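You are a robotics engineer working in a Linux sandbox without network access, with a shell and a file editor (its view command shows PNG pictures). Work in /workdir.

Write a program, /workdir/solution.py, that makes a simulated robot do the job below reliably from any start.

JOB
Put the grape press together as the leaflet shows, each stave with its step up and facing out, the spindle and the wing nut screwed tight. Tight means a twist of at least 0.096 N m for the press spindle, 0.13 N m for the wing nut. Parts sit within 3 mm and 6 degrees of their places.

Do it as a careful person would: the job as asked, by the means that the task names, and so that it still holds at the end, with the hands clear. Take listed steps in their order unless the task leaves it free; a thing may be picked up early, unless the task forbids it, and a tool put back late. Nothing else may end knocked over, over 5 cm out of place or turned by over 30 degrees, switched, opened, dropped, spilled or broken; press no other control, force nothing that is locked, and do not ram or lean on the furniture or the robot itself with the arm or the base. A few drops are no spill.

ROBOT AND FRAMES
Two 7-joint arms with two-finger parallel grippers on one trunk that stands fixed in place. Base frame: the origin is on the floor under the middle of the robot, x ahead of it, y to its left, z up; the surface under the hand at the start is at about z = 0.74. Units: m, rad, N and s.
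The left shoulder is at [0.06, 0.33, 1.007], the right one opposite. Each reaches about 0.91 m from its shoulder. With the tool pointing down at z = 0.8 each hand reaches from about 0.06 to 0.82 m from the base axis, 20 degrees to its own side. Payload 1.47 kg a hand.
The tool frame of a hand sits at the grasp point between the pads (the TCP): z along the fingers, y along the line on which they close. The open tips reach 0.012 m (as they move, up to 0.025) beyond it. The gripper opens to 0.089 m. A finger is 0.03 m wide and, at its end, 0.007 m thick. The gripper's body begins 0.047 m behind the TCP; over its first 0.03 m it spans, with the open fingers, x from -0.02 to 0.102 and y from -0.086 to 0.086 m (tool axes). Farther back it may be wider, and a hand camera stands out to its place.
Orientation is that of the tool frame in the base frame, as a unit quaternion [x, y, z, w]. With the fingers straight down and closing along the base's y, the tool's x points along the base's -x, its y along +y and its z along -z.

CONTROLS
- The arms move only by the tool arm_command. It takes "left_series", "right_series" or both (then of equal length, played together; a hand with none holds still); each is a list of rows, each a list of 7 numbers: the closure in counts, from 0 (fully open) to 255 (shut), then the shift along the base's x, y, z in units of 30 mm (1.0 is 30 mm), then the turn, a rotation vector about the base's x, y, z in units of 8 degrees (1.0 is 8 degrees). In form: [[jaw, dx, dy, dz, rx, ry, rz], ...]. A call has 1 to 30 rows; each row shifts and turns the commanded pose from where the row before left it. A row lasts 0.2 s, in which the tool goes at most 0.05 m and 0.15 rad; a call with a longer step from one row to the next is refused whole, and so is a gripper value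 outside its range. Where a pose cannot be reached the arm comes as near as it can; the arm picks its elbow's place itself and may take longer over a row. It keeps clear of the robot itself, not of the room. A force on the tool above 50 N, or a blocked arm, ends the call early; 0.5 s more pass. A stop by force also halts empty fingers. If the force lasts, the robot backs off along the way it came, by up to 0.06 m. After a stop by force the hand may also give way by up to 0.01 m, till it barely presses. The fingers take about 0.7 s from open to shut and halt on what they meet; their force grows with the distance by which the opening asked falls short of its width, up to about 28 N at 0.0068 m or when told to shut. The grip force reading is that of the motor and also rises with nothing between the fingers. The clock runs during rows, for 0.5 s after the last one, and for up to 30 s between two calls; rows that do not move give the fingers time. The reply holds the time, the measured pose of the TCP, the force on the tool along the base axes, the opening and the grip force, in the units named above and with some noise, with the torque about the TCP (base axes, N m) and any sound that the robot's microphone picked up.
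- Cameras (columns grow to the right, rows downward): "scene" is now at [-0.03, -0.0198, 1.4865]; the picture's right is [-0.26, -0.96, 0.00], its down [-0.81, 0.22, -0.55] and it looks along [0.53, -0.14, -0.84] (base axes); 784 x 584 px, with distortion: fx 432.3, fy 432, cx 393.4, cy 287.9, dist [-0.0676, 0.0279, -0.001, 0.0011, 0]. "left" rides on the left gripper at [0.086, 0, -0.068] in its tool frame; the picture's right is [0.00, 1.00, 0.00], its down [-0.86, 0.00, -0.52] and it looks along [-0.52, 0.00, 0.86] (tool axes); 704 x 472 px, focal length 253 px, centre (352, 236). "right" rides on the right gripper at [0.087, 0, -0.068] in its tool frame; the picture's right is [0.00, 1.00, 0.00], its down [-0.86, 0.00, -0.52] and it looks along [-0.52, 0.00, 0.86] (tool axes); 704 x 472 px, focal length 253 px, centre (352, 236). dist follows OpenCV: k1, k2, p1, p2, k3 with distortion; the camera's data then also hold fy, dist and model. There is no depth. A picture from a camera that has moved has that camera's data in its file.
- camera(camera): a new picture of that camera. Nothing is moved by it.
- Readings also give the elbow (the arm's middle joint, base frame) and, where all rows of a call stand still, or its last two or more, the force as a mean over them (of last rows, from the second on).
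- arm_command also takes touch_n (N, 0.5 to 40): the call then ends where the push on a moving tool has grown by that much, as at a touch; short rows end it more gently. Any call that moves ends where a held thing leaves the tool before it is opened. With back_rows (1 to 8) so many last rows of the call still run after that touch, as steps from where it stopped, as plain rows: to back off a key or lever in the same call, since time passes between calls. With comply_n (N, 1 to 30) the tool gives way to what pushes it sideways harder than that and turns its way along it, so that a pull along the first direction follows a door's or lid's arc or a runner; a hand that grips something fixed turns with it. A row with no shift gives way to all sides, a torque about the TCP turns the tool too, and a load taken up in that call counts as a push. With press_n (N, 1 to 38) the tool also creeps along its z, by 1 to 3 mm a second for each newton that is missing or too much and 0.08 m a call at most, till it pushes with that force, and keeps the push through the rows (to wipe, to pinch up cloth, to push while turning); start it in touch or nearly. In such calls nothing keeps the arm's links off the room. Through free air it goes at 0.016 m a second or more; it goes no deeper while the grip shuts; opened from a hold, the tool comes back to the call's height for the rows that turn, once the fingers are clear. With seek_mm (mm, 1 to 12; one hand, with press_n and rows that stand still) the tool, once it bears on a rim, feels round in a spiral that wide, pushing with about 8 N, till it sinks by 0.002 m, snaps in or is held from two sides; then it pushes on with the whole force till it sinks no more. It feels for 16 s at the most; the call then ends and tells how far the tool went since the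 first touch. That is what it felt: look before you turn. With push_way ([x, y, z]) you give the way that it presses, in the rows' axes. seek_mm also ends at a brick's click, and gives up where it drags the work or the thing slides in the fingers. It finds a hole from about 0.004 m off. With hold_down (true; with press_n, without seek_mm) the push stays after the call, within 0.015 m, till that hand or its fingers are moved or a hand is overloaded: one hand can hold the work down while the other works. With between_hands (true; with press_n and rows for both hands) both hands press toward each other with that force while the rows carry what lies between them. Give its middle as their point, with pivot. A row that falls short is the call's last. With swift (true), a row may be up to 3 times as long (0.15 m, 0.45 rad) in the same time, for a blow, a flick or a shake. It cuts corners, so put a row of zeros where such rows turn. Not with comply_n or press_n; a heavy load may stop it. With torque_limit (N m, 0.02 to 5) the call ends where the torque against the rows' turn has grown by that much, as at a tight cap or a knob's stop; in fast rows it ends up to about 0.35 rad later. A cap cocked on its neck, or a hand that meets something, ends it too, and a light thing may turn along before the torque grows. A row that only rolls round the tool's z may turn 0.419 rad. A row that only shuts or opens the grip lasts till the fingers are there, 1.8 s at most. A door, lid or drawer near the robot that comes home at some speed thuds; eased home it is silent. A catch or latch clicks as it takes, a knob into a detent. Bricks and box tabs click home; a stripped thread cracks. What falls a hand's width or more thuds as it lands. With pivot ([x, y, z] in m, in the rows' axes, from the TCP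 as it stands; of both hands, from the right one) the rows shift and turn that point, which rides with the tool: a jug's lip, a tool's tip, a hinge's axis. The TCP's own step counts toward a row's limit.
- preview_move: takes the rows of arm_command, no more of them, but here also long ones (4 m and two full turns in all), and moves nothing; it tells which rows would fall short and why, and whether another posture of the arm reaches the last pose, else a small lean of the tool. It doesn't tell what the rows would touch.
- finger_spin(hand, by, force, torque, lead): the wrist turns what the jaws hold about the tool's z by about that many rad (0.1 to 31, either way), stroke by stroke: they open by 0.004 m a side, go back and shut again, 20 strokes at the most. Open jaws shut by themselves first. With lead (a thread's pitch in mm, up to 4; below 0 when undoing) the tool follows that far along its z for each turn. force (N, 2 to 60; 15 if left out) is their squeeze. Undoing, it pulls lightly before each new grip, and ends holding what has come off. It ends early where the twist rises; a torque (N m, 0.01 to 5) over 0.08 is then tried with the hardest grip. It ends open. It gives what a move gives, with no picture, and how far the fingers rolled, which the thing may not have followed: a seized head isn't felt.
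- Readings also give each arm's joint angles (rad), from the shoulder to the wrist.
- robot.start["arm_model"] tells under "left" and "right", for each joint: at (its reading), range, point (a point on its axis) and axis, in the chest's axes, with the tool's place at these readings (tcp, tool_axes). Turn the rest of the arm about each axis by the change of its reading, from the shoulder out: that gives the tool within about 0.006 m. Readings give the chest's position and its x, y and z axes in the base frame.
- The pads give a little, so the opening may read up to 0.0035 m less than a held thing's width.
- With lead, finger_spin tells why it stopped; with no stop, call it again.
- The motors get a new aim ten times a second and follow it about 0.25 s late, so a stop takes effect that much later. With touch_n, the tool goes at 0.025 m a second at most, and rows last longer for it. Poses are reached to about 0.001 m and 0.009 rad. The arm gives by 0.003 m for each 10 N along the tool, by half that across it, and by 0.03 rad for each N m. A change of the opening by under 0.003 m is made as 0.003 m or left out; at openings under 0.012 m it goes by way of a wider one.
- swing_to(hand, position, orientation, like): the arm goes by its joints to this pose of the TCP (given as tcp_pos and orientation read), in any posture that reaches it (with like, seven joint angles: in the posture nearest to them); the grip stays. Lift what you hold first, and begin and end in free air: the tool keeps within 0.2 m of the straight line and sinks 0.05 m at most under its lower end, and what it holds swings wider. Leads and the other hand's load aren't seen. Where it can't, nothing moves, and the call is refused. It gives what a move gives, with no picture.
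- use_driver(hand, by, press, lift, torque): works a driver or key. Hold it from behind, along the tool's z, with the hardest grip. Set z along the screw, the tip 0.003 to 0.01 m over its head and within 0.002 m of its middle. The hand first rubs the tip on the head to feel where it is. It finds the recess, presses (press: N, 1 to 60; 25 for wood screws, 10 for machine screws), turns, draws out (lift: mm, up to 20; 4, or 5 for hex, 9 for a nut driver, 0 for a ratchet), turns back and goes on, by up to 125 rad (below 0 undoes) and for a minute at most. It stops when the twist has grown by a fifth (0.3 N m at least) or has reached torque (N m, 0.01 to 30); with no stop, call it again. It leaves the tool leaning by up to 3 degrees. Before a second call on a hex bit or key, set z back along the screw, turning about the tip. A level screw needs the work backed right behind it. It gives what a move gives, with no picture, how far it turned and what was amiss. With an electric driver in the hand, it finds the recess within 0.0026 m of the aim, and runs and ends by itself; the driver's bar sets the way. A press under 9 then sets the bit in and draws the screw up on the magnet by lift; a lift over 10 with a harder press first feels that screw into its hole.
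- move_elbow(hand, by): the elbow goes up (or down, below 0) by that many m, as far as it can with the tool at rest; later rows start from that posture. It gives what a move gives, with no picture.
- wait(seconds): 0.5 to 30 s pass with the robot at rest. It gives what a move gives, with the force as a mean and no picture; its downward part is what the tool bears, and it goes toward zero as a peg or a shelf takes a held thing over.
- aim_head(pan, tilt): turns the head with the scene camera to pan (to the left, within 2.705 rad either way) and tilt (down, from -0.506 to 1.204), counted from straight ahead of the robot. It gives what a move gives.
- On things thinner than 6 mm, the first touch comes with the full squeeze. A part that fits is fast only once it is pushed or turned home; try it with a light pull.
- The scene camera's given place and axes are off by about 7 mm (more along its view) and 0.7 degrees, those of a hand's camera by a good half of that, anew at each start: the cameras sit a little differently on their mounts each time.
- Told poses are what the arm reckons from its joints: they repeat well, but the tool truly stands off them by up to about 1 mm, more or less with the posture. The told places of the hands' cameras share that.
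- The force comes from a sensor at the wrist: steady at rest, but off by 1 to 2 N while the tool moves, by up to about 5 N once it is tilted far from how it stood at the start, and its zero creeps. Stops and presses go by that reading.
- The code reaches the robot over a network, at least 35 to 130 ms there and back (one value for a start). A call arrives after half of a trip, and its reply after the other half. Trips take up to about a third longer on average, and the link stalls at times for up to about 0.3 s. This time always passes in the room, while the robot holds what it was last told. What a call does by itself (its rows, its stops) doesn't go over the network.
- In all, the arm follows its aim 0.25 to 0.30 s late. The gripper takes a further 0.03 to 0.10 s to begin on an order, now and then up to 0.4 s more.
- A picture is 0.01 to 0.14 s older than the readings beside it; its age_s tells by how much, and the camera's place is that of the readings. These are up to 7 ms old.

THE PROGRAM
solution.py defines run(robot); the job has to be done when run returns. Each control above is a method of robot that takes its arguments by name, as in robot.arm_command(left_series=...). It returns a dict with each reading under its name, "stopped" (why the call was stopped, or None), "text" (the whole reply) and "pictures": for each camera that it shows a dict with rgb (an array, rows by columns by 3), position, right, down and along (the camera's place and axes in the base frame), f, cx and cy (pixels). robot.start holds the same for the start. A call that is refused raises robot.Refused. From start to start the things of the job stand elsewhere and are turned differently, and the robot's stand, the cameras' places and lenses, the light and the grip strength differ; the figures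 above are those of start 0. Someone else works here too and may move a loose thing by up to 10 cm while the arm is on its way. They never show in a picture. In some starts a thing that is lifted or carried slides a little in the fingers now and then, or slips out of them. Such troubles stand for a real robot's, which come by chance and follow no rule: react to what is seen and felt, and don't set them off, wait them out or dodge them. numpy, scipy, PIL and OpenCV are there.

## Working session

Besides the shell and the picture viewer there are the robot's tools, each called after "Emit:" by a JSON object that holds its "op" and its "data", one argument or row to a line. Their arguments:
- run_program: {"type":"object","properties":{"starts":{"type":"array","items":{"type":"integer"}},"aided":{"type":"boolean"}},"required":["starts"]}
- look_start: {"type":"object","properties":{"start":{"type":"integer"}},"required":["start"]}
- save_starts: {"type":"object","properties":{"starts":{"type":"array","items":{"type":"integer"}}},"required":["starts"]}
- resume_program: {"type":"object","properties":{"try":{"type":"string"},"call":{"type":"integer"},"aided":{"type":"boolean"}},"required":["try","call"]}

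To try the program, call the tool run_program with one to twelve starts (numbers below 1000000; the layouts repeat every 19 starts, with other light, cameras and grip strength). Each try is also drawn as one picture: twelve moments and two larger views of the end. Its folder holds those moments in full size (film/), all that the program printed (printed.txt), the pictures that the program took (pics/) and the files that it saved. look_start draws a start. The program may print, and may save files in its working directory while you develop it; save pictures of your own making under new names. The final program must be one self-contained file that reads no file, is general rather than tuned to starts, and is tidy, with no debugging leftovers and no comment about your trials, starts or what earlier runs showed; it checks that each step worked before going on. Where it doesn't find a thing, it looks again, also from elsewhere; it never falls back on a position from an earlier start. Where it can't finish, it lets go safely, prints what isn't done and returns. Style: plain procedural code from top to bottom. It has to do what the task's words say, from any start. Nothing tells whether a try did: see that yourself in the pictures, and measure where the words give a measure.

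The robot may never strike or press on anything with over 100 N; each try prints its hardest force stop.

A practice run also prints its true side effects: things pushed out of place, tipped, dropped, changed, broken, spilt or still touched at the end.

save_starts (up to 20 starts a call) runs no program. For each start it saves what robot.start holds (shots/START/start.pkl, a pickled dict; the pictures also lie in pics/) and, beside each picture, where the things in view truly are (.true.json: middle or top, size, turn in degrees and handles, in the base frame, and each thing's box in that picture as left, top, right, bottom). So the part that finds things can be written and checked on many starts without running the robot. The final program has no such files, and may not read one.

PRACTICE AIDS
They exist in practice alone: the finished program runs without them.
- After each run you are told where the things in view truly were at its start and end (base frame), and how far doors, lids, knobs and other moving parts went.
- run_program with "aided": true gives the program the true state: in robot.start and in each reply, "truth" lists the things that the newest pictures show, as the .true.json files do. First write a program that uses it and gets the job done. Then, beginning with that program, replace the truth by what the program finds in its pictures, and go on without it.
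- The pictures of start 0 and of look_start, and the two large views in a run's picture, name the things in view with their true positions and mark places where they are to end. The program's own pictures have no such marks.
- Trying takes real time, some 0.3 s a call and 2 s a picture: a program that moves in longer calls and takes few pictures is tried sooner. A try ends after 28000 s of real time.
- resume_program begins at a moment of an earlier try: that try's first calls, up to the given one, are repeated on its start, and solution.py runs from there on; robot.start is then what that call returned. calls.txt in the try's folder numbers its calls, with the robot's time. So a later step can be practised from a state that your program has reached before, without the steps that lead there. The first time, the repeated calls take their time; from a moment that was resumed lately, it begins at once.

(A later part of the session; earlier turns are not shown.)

```bash
cd /workdir && cat src/70_job.py src/99_hook.py build.sh
```

```text
# ---------------------------------------------------------------- the staves

def pocket(angle):
    """The seat of the stave at this angle from the back of the press."""
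    hoop = next(seat for part, seat in state["built"] if part is POCKET_HOOP)
    return pose_of(hoop[:3, 3], wrap(yaw_of(hoop), 180) + angle) @ pose_of((0.074, 0, 0))


def filled(angle):
    return built_in(STAVE, pocket(angle))


def stave_ways(sources, angle):
    """The hands and grips that take a stave from one of the sources to this pocket, easiest first."""
    ways = [(ease(hand, pose @ grip) + ease(hand, state["press"] @ pocket(angle) @ grip), hand, source, grip)
            for hand in HANDS for source, pose in sources for grip in (grip_pose(STAVE, g) for g in STAVE["grips"])]
    return [way[1:] for way in sorted(ways, key=lambda way: tilt_of(way[3]) - way[0]) if way[0] > -np.inf]


def stand_stave(hand, angle):
    state[hand]["due"] = STAVE, pocket(angle)
    rim = pocket(angle) @ pose_of((0.005, 0, 0.022))
    travel(hand, shifted(goal_for(hand, rim), z=0.032))
    see_press(look(hand))
    touch_down(hand, goal_for(hand, rim))
    set_in(hand, goal_for(hand, pocket(angle)), 0.022, 0.0012)
    let_go(hand)


def empty_slot(rack, slot):
    state["slots"].remove(slot)
    rack["part"] = state["rack"] = rack_with(state["slots"])


def stave_from_rack(angle):
    """Takes a stave from the rack to this pocket. Tells whether a hand can do that."""
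    rack = find(state["rack"])
    for hand, slot, grip in stave_ways([(slot, rack["pose"] @ SLOTS[slot]) for slot in state["slots"]], angle):
        view = sight(hand, rack, rack["pose"] @ SLOTS[slot] @ grip, 0.026)
        if not view:
            raise Trouble("the rack isn't where it was")
        if stands_at(view, STAVE, rack["pose"] @ SLOTS[slot], 0.35) is None:
            empty_slot(rack, slot)
            raise Trouble("a stave is missing from the rack")
        grasp(hand, STAVE, rack["pose"] @ SLOTS[slot], grip, 0.0204)
        stand_stave(hand, angle)
        empty_slot(rack, slot)
        confirm(hand, STAVE, pocket(angle))
        return True
    return False


def stave_from_pocket(source, angle):
    for hand, _, grip in stave_ways([(source, state["press"] @ pocket(source))], angle):
        travel(hand, shifted(state["press"] @ pocket(source) @ grip, z=0.075))
        set_jaws(hand, 0.026)
        see_press(look(hand))
        grasp(hand, STAVE, state["press"] @ pocket(source), grip, 0.022)
        stand_stave(hand, angle)
        state["built"] = [(part, seat) for part, seat in state["built"] if apart(seat, pocket(source)) > 0.01]
        confirm(hand, STAVE, pocket(angle))
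        return True
    return False


def fill_pocket(angle, spare):
    """Stands a stave in a pocket. Where no hand can serve it from the rack, the stave goes by way of the spare one."""
    if not (filled(angle) or stave_from_rack(angle)
            or (filled(spare) or stave_from_rack(spare)) and stave_from_pocket(spare, angle)):
        raise Trouble("no stave can be brought to its pocket")


# ---------------------------------------------------------------- the threads

PITCH = 0.002


def turn(hand, angle, **options):
    """Turns the tool clockwise about the upright, following the thread."""
    count = int(np.ceil(abs(angle) / 15))
    return play(hand, [np.array([0, 0, -PITCH * angle / 360, 0, 0, -np.radians(angle)]) / count] * count, **options)


def stroke(hand, limit):
    """Screws by half a turn, the last of it in small steps. Tells whether the twist has reached the limit."""
    end, twists = yaw_of(state[hand]["aim"]) - 180, [-1.0, -1.0, -1.0]
    turn(hand, 180, torque_limit=0.08)
    while np.mean(sorted(twists)[-3:]) < limit:
        rest = wrap(yaw_of(state[hand]["aim"]) - end - 90) + 90
        if rest < 0.5:
            return False
        turn(hand, min(rest, 4))
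        twists.append(reading(hand, "ft_torque")[2])
    return True


def screw_down(hand, way, tight, opening):
    """Screws the held part down by about that way, till the twist is tight. The jaws open so wide to turn back."""
    part, idle = state[hand]["load"]["part"], []
    for count in range(int(2 * way / PITCH) + 8):
        idle.append(reading(hand, "ft_torque")[2])
        set_jaws(hand, 0)
        if stroke(hand, np.median(idle) + tight):
            if abs(count * PITCH / 2 - way) > 0.004:
                raise Trouble(f"the {part['name']} gets tight at the wrong height")
            return
        if state[hand]["load"]:
            level = tool(hand)[2, 3]
            sink(hand, level)
            rise(hand, 0.006, step=0.001, touch_n=5)
            if tool(hand)[2, 3] > level + 0.003:
                raise Trouble(f"the thread of the {part['name']} didn't catch")
            sink(hand, level)
            state[hand]["load"] = None
        set_jaws(hand, opening)
        play(hand, [[0, 0, 0, 0, 0, np.pi / 8]] * 8)
    raise Trouble(f"the {part['name']} doesn't get tight")


def screw_in_spindle():
    seats = seats_at(0.056)
    hand, stand = fetch(STAND, seats, SPINDLE, pose_of((0, 0, 0.007)), 0.04)
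    seat = best_seat(hand, state[hand]["load"]["held"], seats, turn=120)[1]
    bring(hand, seat, 0)
    set_in(hand, goal_for(hand, seat), 0, 0.001)
    screw_down(hand, 0.010, 0.14, 0.03)
    stand["part"] = EMPTY_STAND
    let_go(hand)
    state["built"].append((SPINDLE, pose_of((0, 0, 0.046))))


def screw_on_nut():
    seats = seats_at(0.1795)
    hand, nut = fetch(NUT, seats)
    seat = best_seat(hand, state[hand]["load"]["held"], seats, turn=120)[1]
    bring(hand, seat, 0.0068)
    set_in(hand, goal_for(hand, seat), 0.0068, 0.002)
    screw_down(hand, 0.012, 0.23, FULL_OPENING)
    forget(nut)
    let_go(hand)
    state["built"].append((NUT, pose_of((0, 0, 0.1686))))


# ---------------------------------------------------------------- the job

def get_ready():
    """Finds the base, calibrates both hand cameras on it and looks where the parts lie."""
    state.update(loose=[], built=[], press=find_base())
    if not (calibrate("right") and calibrate("left")):
        raise Trouble("the press base wasn't seen clearly")
    state["built"].append((BASE, np.eye(4)))
    survey([state["rack"], TOP_HOOP, BLOCK, BLOCK], "left")
    survey([POCKET_HOOP, PLATE, DISC, STAND, NUT], "right")


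STEPS = [
    ("the search for the parts", get_ready, ()),
    ("the drain disc", put_on, (DISC, seats_at(0.04), 0.016, 0.001)),
    ("the pocket hoop", put_on, (POCKET_HOOP, seats_at(0.04, (0, 180)), 0.0295, 0.0012)),
    *[("the back staves", fill_pocket, (angle, 90)) for angle in (-90, -60, -30, 0, 30, 60, 90)],
    *[("the front staves", fill_pocket, (angle, 120)) for angle in (-120, -150, 180, 150, 120)],
    ("the top hoop", put_on, (TOP_HOOP, seats_at(0.1262), 0.0188, 0.0015, 0.0105)),
    ("the spindle", screw_in_spindle, ()),
    ("the pressing plate", put_on, (PLATE, seats_at(0.056), 0.1303, 0.002, 0.024)),
    ("the first block", put_on, (BLOCK, seats_at(0.112), 0.0743, 0.002)),
    ("the second block", put_on, (BLOCK, seats_at(0.1403), 0.046, 0.002)),
    ("the wing nut", screw_on_nut, ()),
]


def begin():
    start = state["reading"] = robot.start
    slots = list(range(len(SLOTS)))
    state.update(loose=[], built=[], chest=pose_of(start["chest position"]), slots=slots, rack=rack_with(slots))
    for hand in HANDS:
        model = start["arm_model"][hand]
        state[hand] = dict(model=model, shoulder=carry(state["chest"], model["point"][0]), aim=tool(hand), jaw=0,
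                           camera=inverse(tool(hand)) @ told_camera(start["pictures"][hand]), mount=np.zeros(6),
                           table=0.74, load=None, due=None, settled=True)


def run(the_robot):
    global robot
    robot = the_robot
    begin()
    for number, (_, step, arguments) in enumerate(STEPS):
        for _ in range(5):
            fault = attempt(step, *arguments)
            if not fault:
                break
            for hand in HANDS:
                attempt(free_hand, hand)
        else:
            print(f"Not done, because {fault}: {', '.join(dict.fromkeys(name for name, _, _ in STEPS[number:]))}.")
            break
    for hand in HANDS:
        attempt(travel, hand, PARKS[hand])


# ---------------------------------------------------------------- dev hook
import pickle, time, copy, inspect, traceback
np.set_printoptions(suppress=True, linewidth=200, precision=1)
DEV = dict(calls=0, views=[], snaps={}, poses={})
_print = print
def print(*a):
    _print(*a, file=open('log.txt', 'a'))
    if str(a[0]).startswith(('Not done', 'CRASH', 'END', 'TROUBLE', '##')): _print(*[str(x)[-260:] for x in a])
_ti = Trouble.__init__
def _init(self, m):
    _ti(self, m); print('TROUBLE c%d' % DEV['calls'], m, *([_mm(tool(state['last']))] if 'slipped' in m else []))
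Trouble.__init__ = _init
RESUME = None
#RESUME
def _mm(p): return '[%s|%.1f t%.1f]' % (' '.join('%.1f' % v for v in p[:3, 3] * 1000), yaw_of(p), tilt_of(p))
def _who():
    return '/'.join(list(dict.fromkeys(f.function for f in inspect.stack(0)[2:8][::-1] if not f.function.startswith(('_', '<')) and f.function not in ('play', 'call', 'run', 'move', 'f')))[-2:])
_call = call
def call(control, **a):
    try:
        r = _call(control, **a)
    except robot.Refused as e:
        print('REFUSED', control, str(e)[:300]); raise
    DEV['calls'] += 1
    h = a.get('hand') or ('left' if 'left_series' in a else 'right')
    DEV['poses'][DEV['calls']] = (h, tool(h), r[h + '_wrist_force'], r[h + '_ft_torque'])
    if control != 'wait':
        ex = [l for l in r['text'].split('\n') if not l.startswith(('left_', 'right_', 'chest', 'head', 'time', 'stops so', 'left joints', 'right joints')) and 'mean force' not in l]
        ex = [e.replace("; the commanded pose now lies on the row's line, as far along as the tool got", '').replace('the force on the tool changed by as much as was asked', 'TOUCH') for e in ex]
        print(' c%d %.0f %s %s %s F%s T%s w%.1f %s' % (DEV['calls'], r['time'], h[0], _who(), _mm(tool(h)), r[h + '_wrist_force'], r[h + '_ft_torque'], r[h + '_grip_width'] * 1000, ex or ''))
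    return r
_make_view = make_view
def make_view(hand, picture, width):
    v = _make_view(hand, picture, width); DEV['calls'] += 1; v['n'] = DEV['calls']
    DEV['views'].append(dict(hand=hand, n=v['n'], who=_who(), w=width, mount=state[hand]['mount'].copy(), camera=state[hand]['camera'],
        picture={k: (cv2.imencode('.png', np.asarray(x))[1] if k == 'rgb' else x) for k, x in picture.items()}, fits=[],
        things=[(t['part']['name'], t['pose'].copy()) for t in things_about()], slots=list(state.get('slots', []))))
    v['dev'] = DEV['views'][-1]
    return v
_fit = fit
def fit(views, part, start, *a, **k):
    p, q = _fit(views, part, start, *a, **k)
    if part['name'] == 'load': return p, q
    views[-1]['dev']['fits'].append((part['name'], p.copy(), q, _who()))
    if q > 0.55 or 'scan' not in _who():
        print('   FIT v%d %s %s %s q%.2f moved %s' % (views[-1]['n'], _who(), part['name'], _mm(p), q, _mm(inverse(start) @ p)))
    return p, q
_set_in = set_in
def set_in(hand, goal, *a, **k):
    c = DEV['calls']; name = state[hand]['load']['part']['name']
    try:
        return _set_in(hand, goal, *a, **k)
    finally:
        print('  SET', name, hand, 'calls', DEV['calls'] - c, 'off', (inverse(goal) @ tool(hand))[:3, 3] * 1000 * [1, 1, -1])
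_stands_at = stands_at
def stands_at(view, part, pose, least):
    p = _stands_at(view, part, pose, least)
    if p is None: print('## doubt c%d' % DEV['calls'], part['name'], least)
    return p
_touch_down = touch_down
def touch_down(hand, goal):
    held = state[hand]['load']['held']; _touch_down(hand, goal)
    print('  RIM', hand, '%.1f' % ((state[hand]['load']['held'] - held)[2, 3] * 1000))
_see_load = see_load
def see_load(view):
    load = state[view['hand']]['load']; held = load['held']
    _see_load(view)
    print('  HELD', load['part']['name'], (load['held'] - held)[:3, 3] * 1000, 'tilt %.1f' % tilt_of(inverse(held) @ load['held']))
_run = run
def run(r):
    global begin
    t = time.process_time()
    def logged(i, name, step, args):
        key = '%02d %s %s' % (i, name, args[0] if step is fill_pocket else '')
        def f(*a):
            print('STEP', key, 'call', DEV['calls'], 'cpu %.0f' % (time.process_time() - t))
            DEV['snaps'][(DEV['calls'], i, key)] = pickle.dumps({k: v for k, v in state.items() if k != 'reading'})
            pickle.dump(DEV, open('dev.pkl', 'wb')) if i in (3, 15) else 0
            step(*a)
        return name, f, args
    STEPS[:] = [logged(i, *s) for i, s in enumerate(STEPS)]
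    if RESUME:
        import base64, zlib
        DEV['calls'], i, blob = RESUME
        def begin():
            state.update(pickle.loads(zlib.decompress(base64.b64decode(blob)))); state['reading'] = r.start
            for h in HANDS: state[h].setdefault('due', None)
            known = {p['name']: p for p in globals().values() if isinstance(p, dict) and 'sparse' in p}
            known['stave rack'] = state['rack'] = rack_with(state['slots'])
            for th in state['loose']: th['part'] = known.get(th['part']['name'], th['part'])
            state['built'] = [(known[p['name']], s) for p, s in state['built']]
        STEPS[:] = STEPS[i:]
        if 'experiment' in globals(): STEPS[:] = [('experiment', experiment, ())]
    try:
        _run(r)
    except Exception as e:
        print('TB', traceback.format_exc()); print('CRASH', repr(e))
    print('END calls', DEV['calls'], 'cpu %.0f' % (time.process_time() - t))
    pickle.dump(DEV, open('dev.pkl', 'wb'))
#!/bin/bash
# build.sh dev|final
cd /workdir
if [ "$1" = final ]; then python3 dev/final.py; else cat src/*.py > solution.py; fi
python3 -c "import ast;ast.parse(open('/workdir/solution.py').read())" && wc -l solution.py
```

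```bash
cd /workdir && cat src/20_shapes.py src/30_vision.py
```

```text
# ---------------------------------------------------------------- shapes of the parts

def polygon(apothem, sides=0, x=0.0, y=0.0, turn=0.0):
    """Corners of a regular polygon with a side facing along x; without a number of sides, of a circle."""
    sides = sides or max(12, int(apothem * 3000))
    angles = (np.arange(sides) + 0.5) * 2 * np.pi / sides + np.radians(turn)
    return np.c_[np.cos(angles), np.sin(angles)] * apothem / np.cos(np.pi / sides) + [x, y]


def rectangle(x0, x1, y0, y1, turn=0.0):
    return np.array([[x0, y0], [x1, y0], [x1, y1], [x0, y1]]) @ pose_of(yaw=turn)[:2, :2].T


def line(a, b):
    """Samples of a straight edge: rows of a point and the direction there."""
    a, b = np.array(a, float), np.array(b, float)
    length = np.linalg.norm(b - a)
    count = max(1, int(length / 0.002))
    along = (np.arange(count)[:, None] + 1) / (count + 1)
    return np.c_[a + along * (b - a), np.tile((b - a) / length, (count, 1))]


def outline(corners, z):
    return np.vstack([line([*a, z], [*b, z]) for a, b in zip(corners, np.roll(corners, -1, axis=0))])


def ring(radius, z, sides=0, **where):
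    return outline(polygon(radius, sides, **where), z)


def prism(corners, z0, z1):
    """A convex solid: rows of an outward normal and its offset."""
    sides = np.roll(corners, -1, axis=0) - corners
    normals = np.c_[sides[:, 1], -sides[:, 0]] / np.linalg.norm(sides, axis=1)[:, None]
    walls = np.c_[normals, np.zeros(len(corners)), (normals * corners).sum(1)]
    return np.vstack([walls, [0, 0, 1, z1], [0, 0, -1, -z0]])


def cylinder(radius, z0, z1):
    return prism(polygon(radius, 16), z0, z1)


def moved(pose, edges):
    return np.c_[carry(pose, edges[:, :3]), edges[:, 3:] @ pose[:3, :3].T]


def moved_solids(pose, solids):
    result = []
    for solid in solids:
        normals = solid[:, :3] @ pose[:3, :3].T
        result.append(np.c_[normals, solid[:, 3] + normals @ pose[:3, 3]])
    return result


def shape(name, edges, solids=(), yaws=(0,), **facts):
    """A part: its edges, a thinned set of them for searching, the solids that can hide them, and its turns."""
    thinned = [edge[np.linspace(0, len(edge) - 1, min(len(edge), 28)).astype(int)] for edge in edges]
    return dict(name=name, edges=np.vstack(edges), sparse=np.vstack(thinned), solids=list(solids), yaws=list(yaws),
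                groups=edges, **facts)


def joined(name, members):
    """One shape of several parts, each with its pose."""
    return shape(name, [moved(pose, part["edges"]) for part, pose in members],
                 [solid for part, pose in members for solid in moved_solids(pose, part["solids"])])


def pinch(x, z, facing, lean=0.0, turn=0.0):
    """A grip, as the pose of the point between the fingertips in the part's frame."""
    return pose_of(yaw=turn) @ aim((x, 0, z), facing, lean)


# A part's bulk is the room that it takes. Its width is the opening of the jaws that hold it by one of its grips.
ROUND = range(0, 360, 15)

BASE = shape(
    "press base",
    [ring(0.11185, 0.056), ring(0.10705, 0.056), ring(0.0138, 0.056), ring(0.0063, 0.056),
     ring(0.0024, 0.0695, y=0.0892), ring(0.0024, 0.0695, y=-0.0892)],
    bulk=cylinder(0.115, 0, 0.07))

DISC = shape(
    "drain disc",
    [ring(0.0618, 0.0027), ring(0.0204, 0.0155), ring(0.0152, 0.0155)],
    [cylinder(0.0204, 0, 0.0155), cylinder(0.0618, 0, 0.0027)],
    bulk=cylinder(0.062, 0, 0.016), width=0.0407, grips=[pinch(0, 0.0048, facing) for facing in ROUND])

POCKET_HOOP = shape(
    "pocket hoop",
    [ring(0.0845, 0.022, 12), ring(0.0643, 0.022, 12),
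     np.vstack([outline(rectangle(0.0675, 0.0805, -0.0145, 0.0145, turn), 0.022) for turn in range(0, 360, 30)]),
     np.vstack([line([x, side * 0.086, 0.022], [x, side * 0.101, 0.022])
                for x in (-0.0105, -0.0045, 0.0045, 0.0105) for side in (-1, 1)])],
    [prism(rectangle(0.0643, 0.0845, -0.021, 0.021, turn), 0, 0.022) for turn in range(0, 360, 30)],
    yaws=range(-90, 90, 5), bulk=cylinder(0.09, 0, 0.022), width=0.02,
    grips=[pinch(0.0744, 0.004, facing, turn=turn) for turn in (0, 30, 150, 180, 210, 330) for facing in (90, -90)])

STAVE_BODY, STAVE_TENON = rectangle(-0.00555, 0.00555, -0.01366, 0.01366), rectangle(-0.0056, 0.0009, -0.0116, 0.0116)
STAVE = shape(
    "stave",
    [outline(STAVE_TENON, 0.105), outline(STAVE_BODY, 0.0868), outline(STAVE_BODY, 0),
     np.vstack([line([*corner, 0], [*corner, 0.085]) for corner in STAVE_BODY]),
     np.vstack([line([*corner, 0.087], [*corner, 0.104]) for corner in STAVE_TENON])],
    [prism(STAVE_BODY, 0, 0.0868), prism(STAVE_TENON, 0.08, 0.105)],
    bulk=prism(STAVE_BODY, 0, 0.105), width=0.0118,
    grips=[pinch(0, 0.065, facing, lean) for facing in (90, -90) for lean in (0, 8, -8)])

TOP_HOOP = shape(
    "top hoop",
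    [ring(0.0805, 0.020), ring(0.0775, 0.020), ring(0.0805, 0.0015), ring(0.0775, 0.0005)],
    [prism(rectangle(0.0775, 0.0805, -0.008, 0.008, turn), 0, 0.020) for turn in range(0, 360, 10)],
    bulk=cylinder(0.081, 0, 0.02), width=0.004,
    grips=[pinch(0.0785, 0.009, facing, turn=turn) for turn in ROUND for facing in (90, -90)])

SPINDLE = shape(
    "spindle",
    [ring(0.00605, 0.1403), ring(0.006, 0)] + [line([0, y, 0.012], [0, y, 0.135]) for y in (0.008, -0.008)],
    [cylinder(0.0078, 0.010, 0.139), cylinder(0.006, 0, 0.010)],
    bulk=cylinder(0.008, 0, 0.1403), width=0.016, grips=[pinch(0, 0.098, facing) for facing in ROUND])

STAND = shape(
    "spindle's stand",
    [ring(0.026, 0.0465, 4), ring(0.0088, 0.0465), ring(0.00605, 0.1473)],
    [cylinder(0.008, 0, 0.145)], yaws=range(-45, 45, 6), bulk=cylinder(0.035, 0, 0.148))

EMPTY_STAND = shape("empty stand", [ring(0.026, 0.0465, 4)], bulk=cylinder(0.035, 0, 0.047))

PLATE = shape(
    "pressing plate",
    [ring(0.063, 0.014), ring(0.019, 0.056), ring(0.0088, 0.056)],
    [cylinder(0.019, 0, 0.056), cylinder(0.063, 0, 0.014)],
    bulk=cylinder(0.063, 0, 0.056), width=0.036, grips=[pinch(0, 0.038, facing) for facing in ROUND])

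BLOCK = shape(
    "block",
    [ring(0.025, 0.0283), ring(0.0093, 0.0283), ring(0.025, 0.0)], [cylinder(0.025, 0, 0.0283)],
    bulk=cylinder(0.025, 0, 0.0283), width=0.05,
    grips=[pinch(0, 0.014, facing, lean) for facing in ROUND for lean in (22, 32)])

NUT = shape(
    "wing nut",
    [ring(0.01417, 0.0252), ring(0.0088, 0.0252), ring(0.0208, 0.0023),
     np.vstack([line([end * x0, y, z0], [end * x1, y, z1]) for end in (1, -1) for y in (0.0037, -0.0037)
                for x0, z0, x1, z1 in ((0.016, 0.0264, 0.027, 0.0376), (0.027, 0.0376, 0.037, 0.0364))])],
    [cylinder(0.0142, 0, 0.0252)] + [prism(rectangle(x0, 0.038, -0.0037, 0.0037, turn), 0.008, z1)
                                     for x0, z1 in ((0.014, 0.026), (0.024, 0.032)) for turn in (0, 180)],
    yaws=range(-90, 90, 10), bulk=cylinder(0.04, 0, 0.038), width=0.0278,
    grips=[pinch(0, 0.008, facing) for facing in (-22.5, 157.5)])

SLOTS = [pose_of((x, y, 0.0054)) for x in (0.03, -0.03) for y in np.arange(-2.5, 3) * 0.05]


def rack_with(slots):
    """The rack with staves in these slots."""
    rails = [rectangle(0.0129, 0.0471, -0.1502, 0.1502, turn) for turn in (0, 180)]
    edges = [outline(rail, 0.0258) for rail in rails]
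    edges += [np.vstack([moved(SLOTS[slot], outline(corners, z)) for slot in slots[half::2]])
              for corners, z in ((STAVE_TENON, 0.105), (STAVE_BODY, 0.0868)) for half in range(min(2, len(slots)))]
    solids = [solid for slot in slots for solid in moved_solids(SLOTS[slot], STAVE["solids"])]
    return shape("stave rack", edges, solids + [prism(rail, 0, 0.0258) for rail in rails], yaws=range(90, 270, 2),
                 bulk=prism(rectangle(-0.048, 0.048, -0.151, 0.151), 0, 0.111 if slots else 0.026))

# ---------------------------------------------------------------- seeing

def tip_depth(width):
    """How far the fingertips reach beyond the TCP at this opening."""
    return np.sqrt(0.055 ** 2 - (width / 2 - 0.009) ** 2) - 0.030


def finger_solids(width):
    tip, half = tip_depth(width), width / 2
    solids = [prism(rectangle(-0.03, 0.04, -0.1, 0.1), -0.1, -0.045)]
    for turn in (0, 180):
        solids.append(prism(rectangle(-0.018, 0.018, half - 0.0005, half + 0.011, turn), -0.06, tip + 0.002))
        solids.append(prism(rectangle(-0.020, 0.020, half - 0.0005, half + 0.020, turn), -0.06, tip - 0.014))
        solids.append(prism(rectangle(-0.022, 0.022, half - 0.0005, 0.1, turn), -0.06, tip - 0.040))
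    return solids


def told_camera(picture):
    pose = pose_of(picture["position"])
    pose[:3, :3] = Rotation.from_matrix(np.c_[picture["right"], picture["down"], picture["along"]]).as_matrix()
    return pose


def make_view(hand, picture, width):
    image = 255 * (np.asarray(picture["rgb"], np.float32) / 255) ** 0.7
    told = told_camera(picture)
    tool = told @ inverse(state[hand]["camera"])
    return dict(hand=hand, image=cv2.GaussianBlur(image, (0, 0), 0.6), told=told, tool=tool,
                f=picture["f"], centre=np.array([picture["cx"] - 0.5, picture["cy"] - 0.5]),
                solids=moved_solids(tool, finger_solids(width)))


def camera_of(view):
    return view["told"] @ nudge(state[view["hand"]]["mount"])


def project(view, points):
    local = carry(inverse(camera_of(view)), points)
    return local[..., :2] / np.maximum(local[..., 2:], 0.005) * view["f"] + view["centre"]


def project_edges(view, points, directions):
    """Pixels of edge samples, and the edges' unit normals in the picture."""
    pixels = project(view, points)
    along = project(view, points + directions * 1e-4) - pixels
    return pixels, along[..., ::-1] * [1, -1] / (np.linalg.norm(along, axis=-1, keepdims=True) + 1e-9)


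def in_picture(view, pixels):
    return ((pixels > 5) & (pixels < np.array(view["image"].shape[1::-1]) - 6)).all(-1)


def hidden(view, points, solids):
    """Which points have one of the solids between them and the camera."""
    rays = camera_of(view)[:3, 3] - points
    result = np.zeros(len(points), bool)
    for solid in solids:
        slope = rays @ solid[:, :3].T + 1e-12
        crossing = (solid[:, 3] - 0.0004 - points @ solid[:, :3].T) / slope
        enter = np.where(slope < 0, crossing, 0).max(1)
        leave = np.where(slope > 0, crossing, 1).min(1)
        result |= enter < leave
    return result


def edge_field(view):
    """Per pixel, the direction of the edge as a doubled angle, with a length near 1 on any clear edge."""
    if "field" not in view:
        gx, gy = (cv2.Sobel(view["image"], cv2.CV_32F, *order) / 8 for order in ((1, 0), (0, 1)))
        xx, yy, xy = (gx * gx).sum(2), (gy * gy).sum(2), (gx * gy).sum(2)
        scale = (xx + yy + cv2.GaussianBlur(xx + yy, (0, 0), 2)) / 2 + 25
        view["field"] = cv2.GaussianBlur(np.dstack([(xx - yy) / scale, 2 * xy / scale]), (0, 0), 0.8)
    return view["field"]


def edge_scores(view, part, pose, places, solids=()):
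    """How well the picture agrees with the edges of the part, turned as in pose, at each of the places."""
    edges = moved(pose, part["sparse"])
    edges = edges[~hidden(view, edges[:, :3], [*moved_solids(pose, part["solids"]), *solids])]
    to_camera, scores = inverse(camera_of(view)), []
    x, y, z, dx, dy, dz = moved(to_camera, edges).T.astype(np.float32)
    shifts = ((places - pose[:3, 3]) @ to_camera[:3, :3].T).astype(np.float32)
    f, cx, cy = np.float32([view["f"], *view["centre"]])
    for shift in np.array_split(shifts, len(places) // 300 + 1):
        depth = np.maximum(z + shift[:, 2:], 0.005)
        u, v = (x + shift[:, :1]) / depth, (y + shift[:, 1:2]) / depth
        du, dv = dx - u * dz, dy - v * dz
        seen = cv2.remap(edge_field(view), u * f + cx, v * f + cy, cv2.INTER_LINEAR)
        agreement = seen[..., 0] * (dv * dv - du * du) - seen[..., 1] * 2 * du * dv
        scores.append((agreement / (du * du + dv * dv + 1e-9)).sum(1) / max(10, len(edges)))
    return np.concatenate(scores)


def agreement(view, part, pose, solids=()):
    return edge_scores(view, part, pose, pose[None, :3, 3], solids)[0]


def grid(centre, span, step, heights=(0.0,)):
    xs = np.arange(-round(span / step), round(span / step) + 1) * step
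    return np.stack(np.meshgrid(xs, xs, heights), -1).reshape(-1, 3) + centre


def search(view, part, poses, places, solids=()):
    """For each of the places, the best score among the turns of these poses, and which pose gave it."""
    scores = np.array([edge_scores(view, part, pose, places, solids) for pose in poses])
    return scores.max(0), scores.argmax(0)


def best_near(view, part, pose, span, heights=(0.0,), turns=(0.0,), solids=()):
    """The pose that agrees best with the picture, up to span from the given one."""
    poses, places = [pose @ pose_of(yaw=turn) for turn in turns], grid(pose[:3, 3], span, 0.001, heights)
    scores, which = search(view, part, poses, places, solids)
    return shifted(poses[which[scores.argmax()]], *(places[scores.argmax()] - pose[:3, 3]))


def match(view, part, pose, reach, solids=()):
    """Pairs the part's visible edge samples with edges of the picture up to reach pixels away."""
    edges = moved(pose, part["edges"])
    pixels, normals = project_edges(view, edges[:, :3], edges[:, 3:])
    blocking = [*view["solids"], *moved_solids(pose, part["solids"]), *solids]
    visible = in_picture(view, pixels) & ~hidden(view, edges[:, :3], blocking)
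    points, pixels, normals = part["edges"][visible, :3], pixels[visible], normals[visible]
    if not len(points):
        return dict(view=view, points=points, pixels=pixels, normals=normals, visible=0, close=0)
    steps = np.arange(-reach - 0.5, reach + 0.51, 0.25)
    probes = (pixels[:, None] + normals[:, None] * steps[:, None]).astype(np.float32)
    colours = cv2.remap(view["image"], probes[..., 0], probes[..., 1], cv2.INTER_CUBIC)
    contrast, steps = np.linalg.norm(colours[:, 4:] - colours[:, :-4], axis=2), steps[2:-2]
    before, here, after = contrast[:, :-2], contrast[:, 1:-1], contrast[:, 2:]
    worth = np.sqrt(here) * (here >= before) * (here > after) * (here > 5) * np.exp(-0.5 * (steps[1:-1] / reach) ** 2)
    best = np.arange(len(points)), worth.argmax(1)
    a, b, c = before[best], here[best], after[best]
    offsets = steps[1:-1][best[1]] + 0.125 * (a - c) / np.minimum(a - 2 * b + c, -1e-6)
    found = worth[best] > 0
    return dict(view=view, points=points[found], pixels=(pixels + normals * offsets[:, None])[found],
                normals=normals[found], visible=len(points), close=int((found & (abs(offsets) < 0.8)).sum()))


def solve(matches, start, change, slack, tolerance, tune=False):
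    """Refines the change of a pose, and with tune the camera's mount, to bring the edges onto their matches."""
    arm = state[matches[0]["view"]["hand"]]
    weight = 1 / np.r_[slack, MOUNT_SLACK if tune else [1e-9] * 6] ** 2
    for _ in range(5):
        pose = start @ nudge(change)
        normal, gradient = np.diag(weight), weight * np.r_[change, arm["mount"] * tune]
        for found in matches:
            view, points, normals = found["view"], found["points"], found["normals"]
            to_camera = inverse(camera_of(view)) @ pose
            local = carry(to_camera, points)
            flat = local[:, :2] / local[:, 2:]
            error = ((flat * view["f"] + view["centre"] - found["pixels"]) * normals).sum(1)
            pull = np.c_[normals, -(normals * flat).sum(1)] * view["f"] / local[:, 2:]
            own = pull @ to_camera[:3, :3]
            rows = np.c_[own, np.cross(points, own), -pull, -np.cross(local, pull)]
            trust = 1 / (1 + (error / tolerance) ** 2) / 0.6 ** 2
            normal += rows.T @ (rows * trust[:, None])
            gradient += rows.T @ (error * trust)
        step = -np.linalg.solve(normal, gradient)
        change = change + step[:6]
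        if tune:
            arm["mount"] = arm["mount"] + step[6:]
    return change


def fit(views, part, start, slack, solids=(), tune=False, reaches=(3, 2, 1.5, 1.5)):
    """Fits the part to the views. Gives its pose and the share of its visible edges that were seen there."""
    change = np.zeros(6)
    for reach in reaches:
        matches = [match(view, part, start @ nudge(change), reach, solids) for view in views]
        change = solve(matches, start, change, slack, reach / 4, tune)
    pose = start @ nudge(change)
    matches = [match(view, part, pose, 1.5, solids) for view in views]
    return pose, sum(m["close"] for m in matches) / max(30, sum(m["visible"] for m in matches))


MOUNT_SLACK = [0.004] * 3 + [0.01] * 3
LYING = [0.005, 0.005, 0.0003, 1e-5, 1e-5, 0.05]
PINCHED = [0.001, 0.0005, 0.002, 0.015, 0.005, 0.01]
FREE = [0.01] * 3 + [0.05] * 3
```

```bash
cd /workdir && cat src/50_find.py; cat dev/sub.py dev/resume.py dev/t.py dev/t15.py dev/t27.py dev/final.py
```

```text
# ---------------------------------------------------------------- finding the parts

# Places of the TCP from which the table is surveyed, counted from the press.
OUTLOOKS = [("right", -0.14, -0.36), ("right", -0.20, 0.02), ("left", -0.14, 0.36), ("left", 0.04, 0.30),
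            ("right", -0.02, -0.24), ("right", -0.24, -0.24), ("left", -0.24, 0.22), ("left", -0.04, 0.46)]

# Wrist turn, lean, roll, shift toward the shoulder and across, and height of the views that calibrate a camera.
CALIBRATION_VIEWS = [(0, 0, 0, 0, 0, 0.206), (120, 0, 0, 0.02, 0.05, 0.196), (80, 0, 0, 0.08, -0.03, 0.196),
                     (90, 0, 22, 0, 0, 0.196), (0, 30, 0, 0.08, 0, 0.186), (-80, 0, 0, 0.08, 0.03, 0.196),
                     (-90, 25, 0, 0.03, 0.06, 0.186), (-120, 0, 0, 0.02, -0.05, 0.196)]


def things_about():
    """Every thing whose place is known, loose or built in."""
    return state["loose"] + [dict(part=part, pose=state["press"] @ seat) for part, seat in state["built"]]


def solids_about(but=None):
    return [solid for thing in things_about() if thing is not but
            for solid in moved_solids(thing["pose"], thing["part"]["solids"])]


def gaps(points, but=None):
    """How far each point is from the nearest known thing."""
    result = np.full(len(points), 1.0)
    for thing in things_about():
        if thing is not but:
            bulk = moved_solids(thing["pose"], [thing["part"]["bulk"]])[0]
            result = np.minimum(result, (points @ bulk[:, :3].T - bulk[:, 3]).max(1))
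    return result


def levelled(hand, pose):
    """The pose set on the table as this arm reckons it."""
    return pose_of((*pose[:2, 3], state[hand]["table"]), yaw_of(pose))


def refit(view, part, pose, span=0.005, solids=()):
    """Fits a part that stands up to span from the pose. Gives the pose and how much of the part was seen."""
    turns = np.arange(-4, 5) if len(part["yaws"]) > 1 else [0]
    return fit([view], part, best_near(view, part, pose, span, turns=turns, solids=solids), LYING, solids)


def stands_at(view, part, pose, least):
    """The part's exact pose, if the picture agrees at least so well with a part standing here, else None."""
    pose, _ = refit(view, part, pose, 0.002, solids_about())
    return pose if agreement(view, part, pose, view["solids"] + solids_about()) > least else None


def look_over(hand, pose, turn):
    """Looks down on a place, with the wrist at this turn."""
    facing = bearing(hand, pose) + turn
    travel(hand, aloft(hand, aim(pose[:3, 3] - 0.03 * heading(facing), facing, 10)))
    return look(hand)


def scan(view, part, centre, span, but=None):
    """Searches the table up to span round the centre for the part. Gives the sightings with their worth."""
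    places = grid(levelled(view["hand"], centre)[:3, 3], span, 0.003)
    places = places[in_picture(view, project(view, places))]
    places = places[gaps(places + [0, 0, 0.001], but) > 0.01]
    sightings = []
    if len(places):
        poses = [pose_of(np.median(places, axis=0), yaw) for yaw in part["yaws"]]
        scores, which = search(view, part, poses, places)
        for _ in range(3):
            best = scores.argmax()
            scores[np.linalg.norm(places - places[best], axis=1) < 0.02] = -1
            pose, seen = refit(view, part, pose_of(places[best], part["yaws"][which[best]]), 0.004)
            score = agreement(view, part, pose)
            if seen > 0.6 and score > 0.42 and seen + score > 1.25:
                sightings.append((seen + score, pose))
    return sorted(sightings, key=lambda sighting: -sighting[0])


def survey(parts, first):
    """Looks over the table, first with one hand, till these parts are seen clearly, and notes where they are."""
    things = [dict(part=part, worth=0.0) for part in parts]
    for hand, x, y in sorted(OUTLOOKS, key=lambda outlook: outlook[0] != first):
        doubtful = [thing for thing in things if thing["worth"] < 1.4]
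        if doubtful:
            place = state["press"][:3, 3] + [x, y, 0.31]
            ahead = max(0, 0.37 - place[0])
            travel(hand, aim(place + [ahead, 0, 0], 0, 25 - 140 * ahead))
            view = look(hand)
        for thing in doubtful:
            for worth, pose in scan(view, thing["part"], view["tool"], 0.42, but=thing)[:1]:
                if not thing["worth"]:
                    state["loose"].append(thing)
                if worth > thing["worth"]:
                    thing.update(worth=worth, pose=pose)


def find(part):
    """The note on a loose thing. Where there is none, the table is searched again."""
    if not any(thing["part"] is part for thing in state["loose"]):
        survey([part], state["last"])
    for thing in state["loose"]:
        if thing["part"] is part:
            return thing
    raise Trouble(f"the {part['name']} wasn't found")


def forget(thing):
    state["loose"] = [other for other in state["loose"] if other is not thing]


def find_base():
    """The rough place of the press base, from a camera that isn't calibrated yet."""
    for x, y in ((0.42, -0.10), (0.42, -0.30), (0.44, 0.05), (0.55, -0.15)):
        travel("right", aim((x, y, 1.06), 0, 25))
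        view = look("right")
        places = grid((x + 0.1, y, 0.74), 0.35, 0.003, (-0.008, 0, 0.008))
        places = places[in_picture(view, project(view, places))]
        place = places[search(view, BASE, [pose_of(np.median(places, axis=0))], places)[0].argmax()]
        pose, seen = fit([view], BASE, pose_of(place), FREE)
        if seen > 0.55:
            return pose_of((*pose[:2, 3], 0.74))
    raise Trouble("the press base wasn't found")


def calibrate(hand):
    """Finds how the hand's camera sits on its mount, and the press's exact place, from views of the base."""
    press, views, matches = state["press"], [], []
    way, excess = bearing(hand, press), max(0, np.linalg.norm(outward(hand, press)) - 0.64)
    for turn, lean, roll, back, across, height in CALIBRATION_VIEWS:
        place = press[:3, 3] - heading(way) * (excess + back) + heading(way + 90) * across + [0, 0, height]
        travel(hand, aim(place, way + turn, lean) @ pose_of(roll=-roll))
        view = look(hand)
        pose, seen = fit([view], BASE, best_near(view, BASE, press, 0.022, np.arange(-0.012, 0.013, 0.003)), FREE)
        if seen > 0.5:
            views.append(view)
            matches.append(match(view, BASE, pose, 1.5))
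    if len(views) < 6:
        return False
    slack, change = [0.02, 0.02, 0.01, 1e-5, 1e-5, 0.02], np.zeros(6)
    for tolerance in (10, 1):
        change = solve(matches, press, change, slack, tolerance, tune=True)
    pose = max((press @ nudge(change) @ pose_of(yaw=turn) for turn in np.arange(-45, 45, 0.5)),
               key=lambda turned: sum(agreement(view, BASE, turned) for view in views))
    pose, seen = fit(views, BASE, pose, slack, tune=True, reaches=(2, 1.5, 1.5))
    if seen < 0.7:
        state[hand]["mount"] = np.zeros(6)
        return False
    state["press"] = pose
    state[hand].update(press=pose, table=pose[2, 3])
    return True

def sub(f,*pairs):
    f='/workdir/src/'+f; s=open(f).read()
    for a,b in pairs:
        if isinstance(a,tuple):
            i=s.index(a[0]); j=s.index(a[1],i) if a[1] else len(s); s=s[:i]+b+s[j:]
        else:
            assert a in s,(f,a)
            s=s.replace(a,b)
    open(f,'w').write(s)
import sys,pickle,glob,base64,zlib
run,key=sys.argv[1:3]
D=pickle.load(open(f'/workdir/runs/{run}/dev.pkl','rb'))
k=[k for k in D['snaps'] if (key.startswith('c') and key[1:].isdigit() and k[0]==int(key[1:])) or key in k[2]][0]; blob=D['snaps'][k]
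s=''.join(open(f).read() for f in sorted(glob.glob('/workdir/src/*.py')))
s=s.replace('#RESUME',f'RESUME = ({k[0]}, {k[1]}, {base64.b64encode(zlib.compress(blob)).decode()!r})')
if len(sys.argv)>3: s+=open(sys.argv[3]).read()
open('/workdir/solution.py','w').write(s); print(run,k)
import sys,glob,pickle,json,time
sys.path.insert(0,'/workdir/dev')
from mont import shots,gam,mont
exec(''.join(open(f).read() for f in sorted(glob.glob('/workdir/src/*.py')) if not f.endswith('99_hook.py')))
np.set_printoptions(suppress=True,linewidth=170,precision=2)
CAM=pose_of([0.0865,0,-0.068]); _a=np.arcsin(0.5185); CAM[:3,:3]=np.array([[0,1,0],[-np.cos(_a),0,-np.sin(_a)],[-np.sin(_a),0,np.cos(_a)]]).T
def load(run):
    s=shots(run)
    for h in ('left','right'):
        cs=[c for c in s if c['hand']==h]
        if not cs: continue
        Ts=[]
        for c in cs:
            T=pose_of(c['tcp']); T[:3,:3]=Rotation.from_quat(c['quat']).as_matrix(); Ts.append(inverse(T)@told_camera(c))
        T=np.median(Ts,0); T[:3,:3]=Rotation.from_matrix(T[:3,:3]).as_matrix()
        state[h]=dict(camera=T,mount=np.zeros(6))
    V=[]
    for c in s:
        if c['hand']=='scene': continue
        v=make_view(c['hand'],c,c['w']); v['name']=c['name']; v['rgb']=c['rgb']; V.append(v)
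    return V,s[0].get('T')
def show(v,part,pose,half=None,k=4,solids=(),found=True):
    e=moved(pose,part['edges']); px=project(v,e[:,:3])
    vis=in_picture(v,px)&~hidden(v,e[:,:3],[*v['solids'],*moved_solids(pose,part['solids']),*solids])
    q=px[vis] if vis.any() else px
    c=(q.min(0)+q.max(0))/2; half=half or int((q.max(0)-q.min(0)).max()/2+10)
    x0,y0=int(c[0]-half),int(c[1]-half); 
    if k is None or k>20: k=(k or 500)/(2*half)
    M=np.array([[k,0,-k*x0],[0,k,-k*y0]],float)
    im=cv2.warpAffine(gam(v['rgb'],0.6),M,(int(2*half*k),int(2*half*k)),flags=cv2.INTER_CUBIC)
    for p in px[vis]: cv2.circle(im,(int(round((p[0]-x0)*k*8)),int(round((p[1]-y0)*k*8))),8,(0,255,0),-1,cv2.LINE_AA,3)
    return im
def residuals(items,part):
    """items: (view,pose,mount,solids). Per edge group: offset along the level normal and in z (mm)."""
    for gi,g in enumerate(part['groups']):
        A=[];b=[];nv=0;nc=0
        sub=dict(part,edges=g)
        for v,pose,mount,sol in items:
            state[v['hand']]['mount']=mount
            m=match(v,sub,pose,2,sol); nv+=m['visible']; nc+=m['close']
            if not len(m['points']): continue
            idx=[np.argmin(abs(g[:,:3]-p).sum(1)) for p in m['points']]; t=g[idx,3:]
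            n=np.c_[t[:,1],-t[:,0],0*t[:,0]]; z=np.tile([0,0,1.],(len(t),1))
            if abs(t[0,2])>0.9: n=np.tile([1.,0,0],(len(t),1)); z=np.tile([0,1.,0],(len(t),1))
            f=lambda d:((project(v,carry(pose,m['points']+d))-m['pixels'])*m['normals']).sum(1)
            e=f(0); A.append(np.c_[f(n*1e-3)-e,f(z*1e-3)-e]); b.append(-e)
        if not A: print(gi,'none'); continue
        A=np.vstack(A); b=np.concatenate(b); x=np.zeros(2)
        for _ in range(20):
            w=1/(1+((A@x-b)/0.4)**2); x=np.linalg.solve(A.T@(A*w[:,None])+np.eye(2)*1e-1,A.T@(b*w))
        print(gi,'p0',g[0,:3]*1000,'out,z',x,'n',len(b),'vis',nv,'close %.2f'%(nc/max(nv,1)),'mad %.2f'%np.median(abs(A@x-b)))
RUNS=['013_start19','013_start21']+['014_start%d'%k for k in (0,9,26,30,35,41)]
def profile(items,r,z,solids=(),reach=2.5,bins=180):
    part=shape([ring(r,z,bins)],solids); A=[];B=[]
    for v,pose,mount,sol in items:
        state[v['hand']]['mount']=mount; m=match(v,part,pose,reach,sol)
        if not len(m['points']): continue
        c=inverse(pose)@camera_of(v); d=np.c_[(m['pixels']-v['centre'])/v['f'],np.ones(len(m['pixels']))]@c[:3,:3].T
        P=c[:3,3]+d*((z-c[2,3])/d[:,2])[:,None]; A.append(np.arctan2(P[:,1],P[:,0])); B.append(np.hypot(P[:,0],P[:,1]))
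    A=np.concatenate(A);B=np.concatenate(B); k=np.round(A/2/np.pi*bins).astype(int)%bins
    pr=np.array([np.median(B[k==i]) if (k==i).any() else np.nan for i in range(bins)]); pr[np.isnan(pr)]=np.nanmean(pr)
    F=np.fft.rfft(pr-pr.mean())/bins*2; top=np.argsort(-abs(F))[:3]
    print('mean %.2f'%(pr.mean()*1e3),[(int(n),round(abs(F[n])*1e3,2),round(-np.degrees(np.angle(F[n]))/max(n,1),1)) for n in top],'min %.2f max %.2f'%(pr.min()*1e3,pr.max()*1e3))
    return pr
def tune(make,x,items,slack,rounds=4):
    """items: list of [views,pose,mount,solids]; fits geometry parameters (mm) with a free pose per item."""
    names=list(x); v0=np.array([x[n] for n in names],float)
    mk=lambda v:make(**{n:a*1e-3 for n,a in zip(names,v)})
    for it in range(rounds):
        part=mk(v0); D=[(mk(v0+np.eye(len(v0))[i]*1e-4)['edges'][:,:3]-part['edges'][:,:3])/1e-4 for i in range(len(v0))]
        from scipy.spatial import cKDTree
        tree=cKDTree(part['edges'][:,:3]); N=np.eye(len(v0))*3.; g=np.zeros(len(v0)); Q=[]
        for I in items:
            vs,p,m,sol=I; state[vs[0]['hand']]['mount']=m; p,q=fit(vs,part,p,slack,sol,reaches=(2.5,2,1.5)); I[1]=p; Q.append(q); rows=[];es=[]
            for v in vs:
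                mm=match(v,part,p,2,sol)
                if not len(mm['points']): continue
                idx=tree.query(mm['points'])[1]; f=lambda P:((project(v,carry(p,P))-mm['pixels'])*mm['normals']).sum(1)
                e=f(mm['points']); rows.append(np.c_[np.array([(f(mm['points']+d[idx]*1e-2)-e)/1e-2 for d in D]).T,np.array([(f(carry(nudge(np.eye(6)[i]*1e-5),mm['points']))-e)/1e-5*slack[i] for i in range(6)]).T]); es.append(e)
            A=np.vstack(rows); e=np.concatenate(es); w=1/(1+(e/0.5)**2); H=A.T@(A*w[:,None]); b=A.T@(e*w); n=len(v0)
            C=np.linalg.inv(H[n:,n:]+np.eye(6)*0.36); N+=H[:n,:n]-H[:n,n:]@C@H[n:,:n]; g+=b[:n]-H[:n,n:]@C@b[n:]
        v0=v0-1.5*np.linalg.solve(N,g)
    print({n:round(float(a),2) for n,a in zip(names,v0)},'q',np.array(Q))
    return mk(v0)
def loadrun(run):
    D=pickle.load(open(f'/workdir/runs/{run}/dev.pkl','rb')); V={}
    for d in D['views']:
        p=dict(d['picture']); p['rgb']=cv2.imdecode(p['rgb'],1); h=d['hand']
        state[h]=dict(camera=d['camera'],mount=d['mount'])
        v=make_view(h,p,d['w']); v.update(rgb=p['rgb'],dev=d); V[d['n']]=v
    return V
def use(v): state[v['hand']]=dict(camera=v['dev']['camera'],mount=v['dev']['mount'],table=0.74); return v
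def fitted(v,name,k=-1): return [f for f in v['dev']['fits'] if f[0]==name][k][1]
def at(run,n,D={}):
    """Restores the state of the step that view n belongs to."""
    if run not in D: D[run]=pickle.load(open(f'/workdir/runs/{run}/dev.pkl','rb'))['snaps']
    k=max(k for k in D[run] if k[0]<n); state.update(pickle.loads(D[run][k]))
    known={p['name']:p for p in globals().values() if isinstance(p,dict) and 'sparse' in p}
    state['built']=[(known[p['name']],s) for p,s in state['built']]
    for th in state['loose']: th['part']=known.get(th['part']['name'],th['part']) if 'rack' not in th['part']['name'] else th['part']
    return k
exec(open('/workdir/dev/t.py').read())
class R: pass
def setup(k):
    global robot
    robot=R(); robot.start=pickle.load(open(f'/workdir/shots/{k}/start.pkl','rb')); begin()
    T=json.load(open(f'/workdir/shots/{k}/pics/000_scene.true.json'))['things']
    b=[t for t in T if t['name']=='press base'][0]; S=[t for t in T if t['name']=='oak stave']
    state['press']=pose_of((*b['centre'][:2],0.74),wrap(b['yaw']+90)); state['built']=[(BASE,np.eye(4)),(POCKET_HOOP,pose_of((0,0,0.04)))]
    return b,S
if __name__=='__main__':
  for k in range(19):
    b,S=setup(k)
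    c=np.mean([s['centre'] for s in S],0); yaw=np.median([s['yaw'] for s in S])-90
    rack=pose_of((*c[:2],0.74),yaw)
    G=[grip_pose(STAVE,g) for g in STAVE['grips']]
    code=lambda P:''.join(h[0] for h in HANDS if any(ease(h,P@g)>-np.inf for g in G)) or '--'
    print(k,len(S),b['centre'][:2],round(yaw_of(state['press'])),c[:2],round(wrap(yaw,180)),'slots',' '.join(code(rack@s) for s in SLOTS),'| pockets',' '.join(code(state['press']@pocket(a)) for a in (-90,-60,-30,0,30,60,90,-120,-150,180,150,120)))
exec(open('/workdir/dev/t.py').read())
r='027_start121'; print(at(r,683)); h='left'
print(np.array(state[h]['model']['range']).T)
th=find(BLOCK); hand,grip=choose_grip(th,BLOCK,th['pose'],seats_at(0.1403))
def info(h,p):
    t=wrist_turn(h,p); w=carry(p,-0.076*heading(t)-[0,0,0.247]); return p[:3,3].round(3),'yaw %.0f tilt %.0f turn %.0f dist %.3f'%(yaw_of(p),tilt_of(p),t,np.linalg.norm(w-state[h]['shoulder'])),posture(h,p)
G=th['pose']@grip
for p in (G,shifted(G,z=0.075),aloft(h,G)): print(hand,*info(h,p))
for x in (0.2,0.25,0.3,0.35,0.4):
  for z in (0.8,0.9,1.0,1.1):
    for lean in (0,): print(*info(h,aim((x,0.3,z),0,lean)))
import glob
s=''.join(open(f).read() for f in sorted(glob.glob('/workdir/src/[1-8]*.py')))
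a="yaws=list(yaws),\n                groups=edges, **facts)"
assert a in s
s=s.replace(a,"yaws=list(yaws),\n                **facts)")
open('/workdir/solution.py','w').write(s)
```

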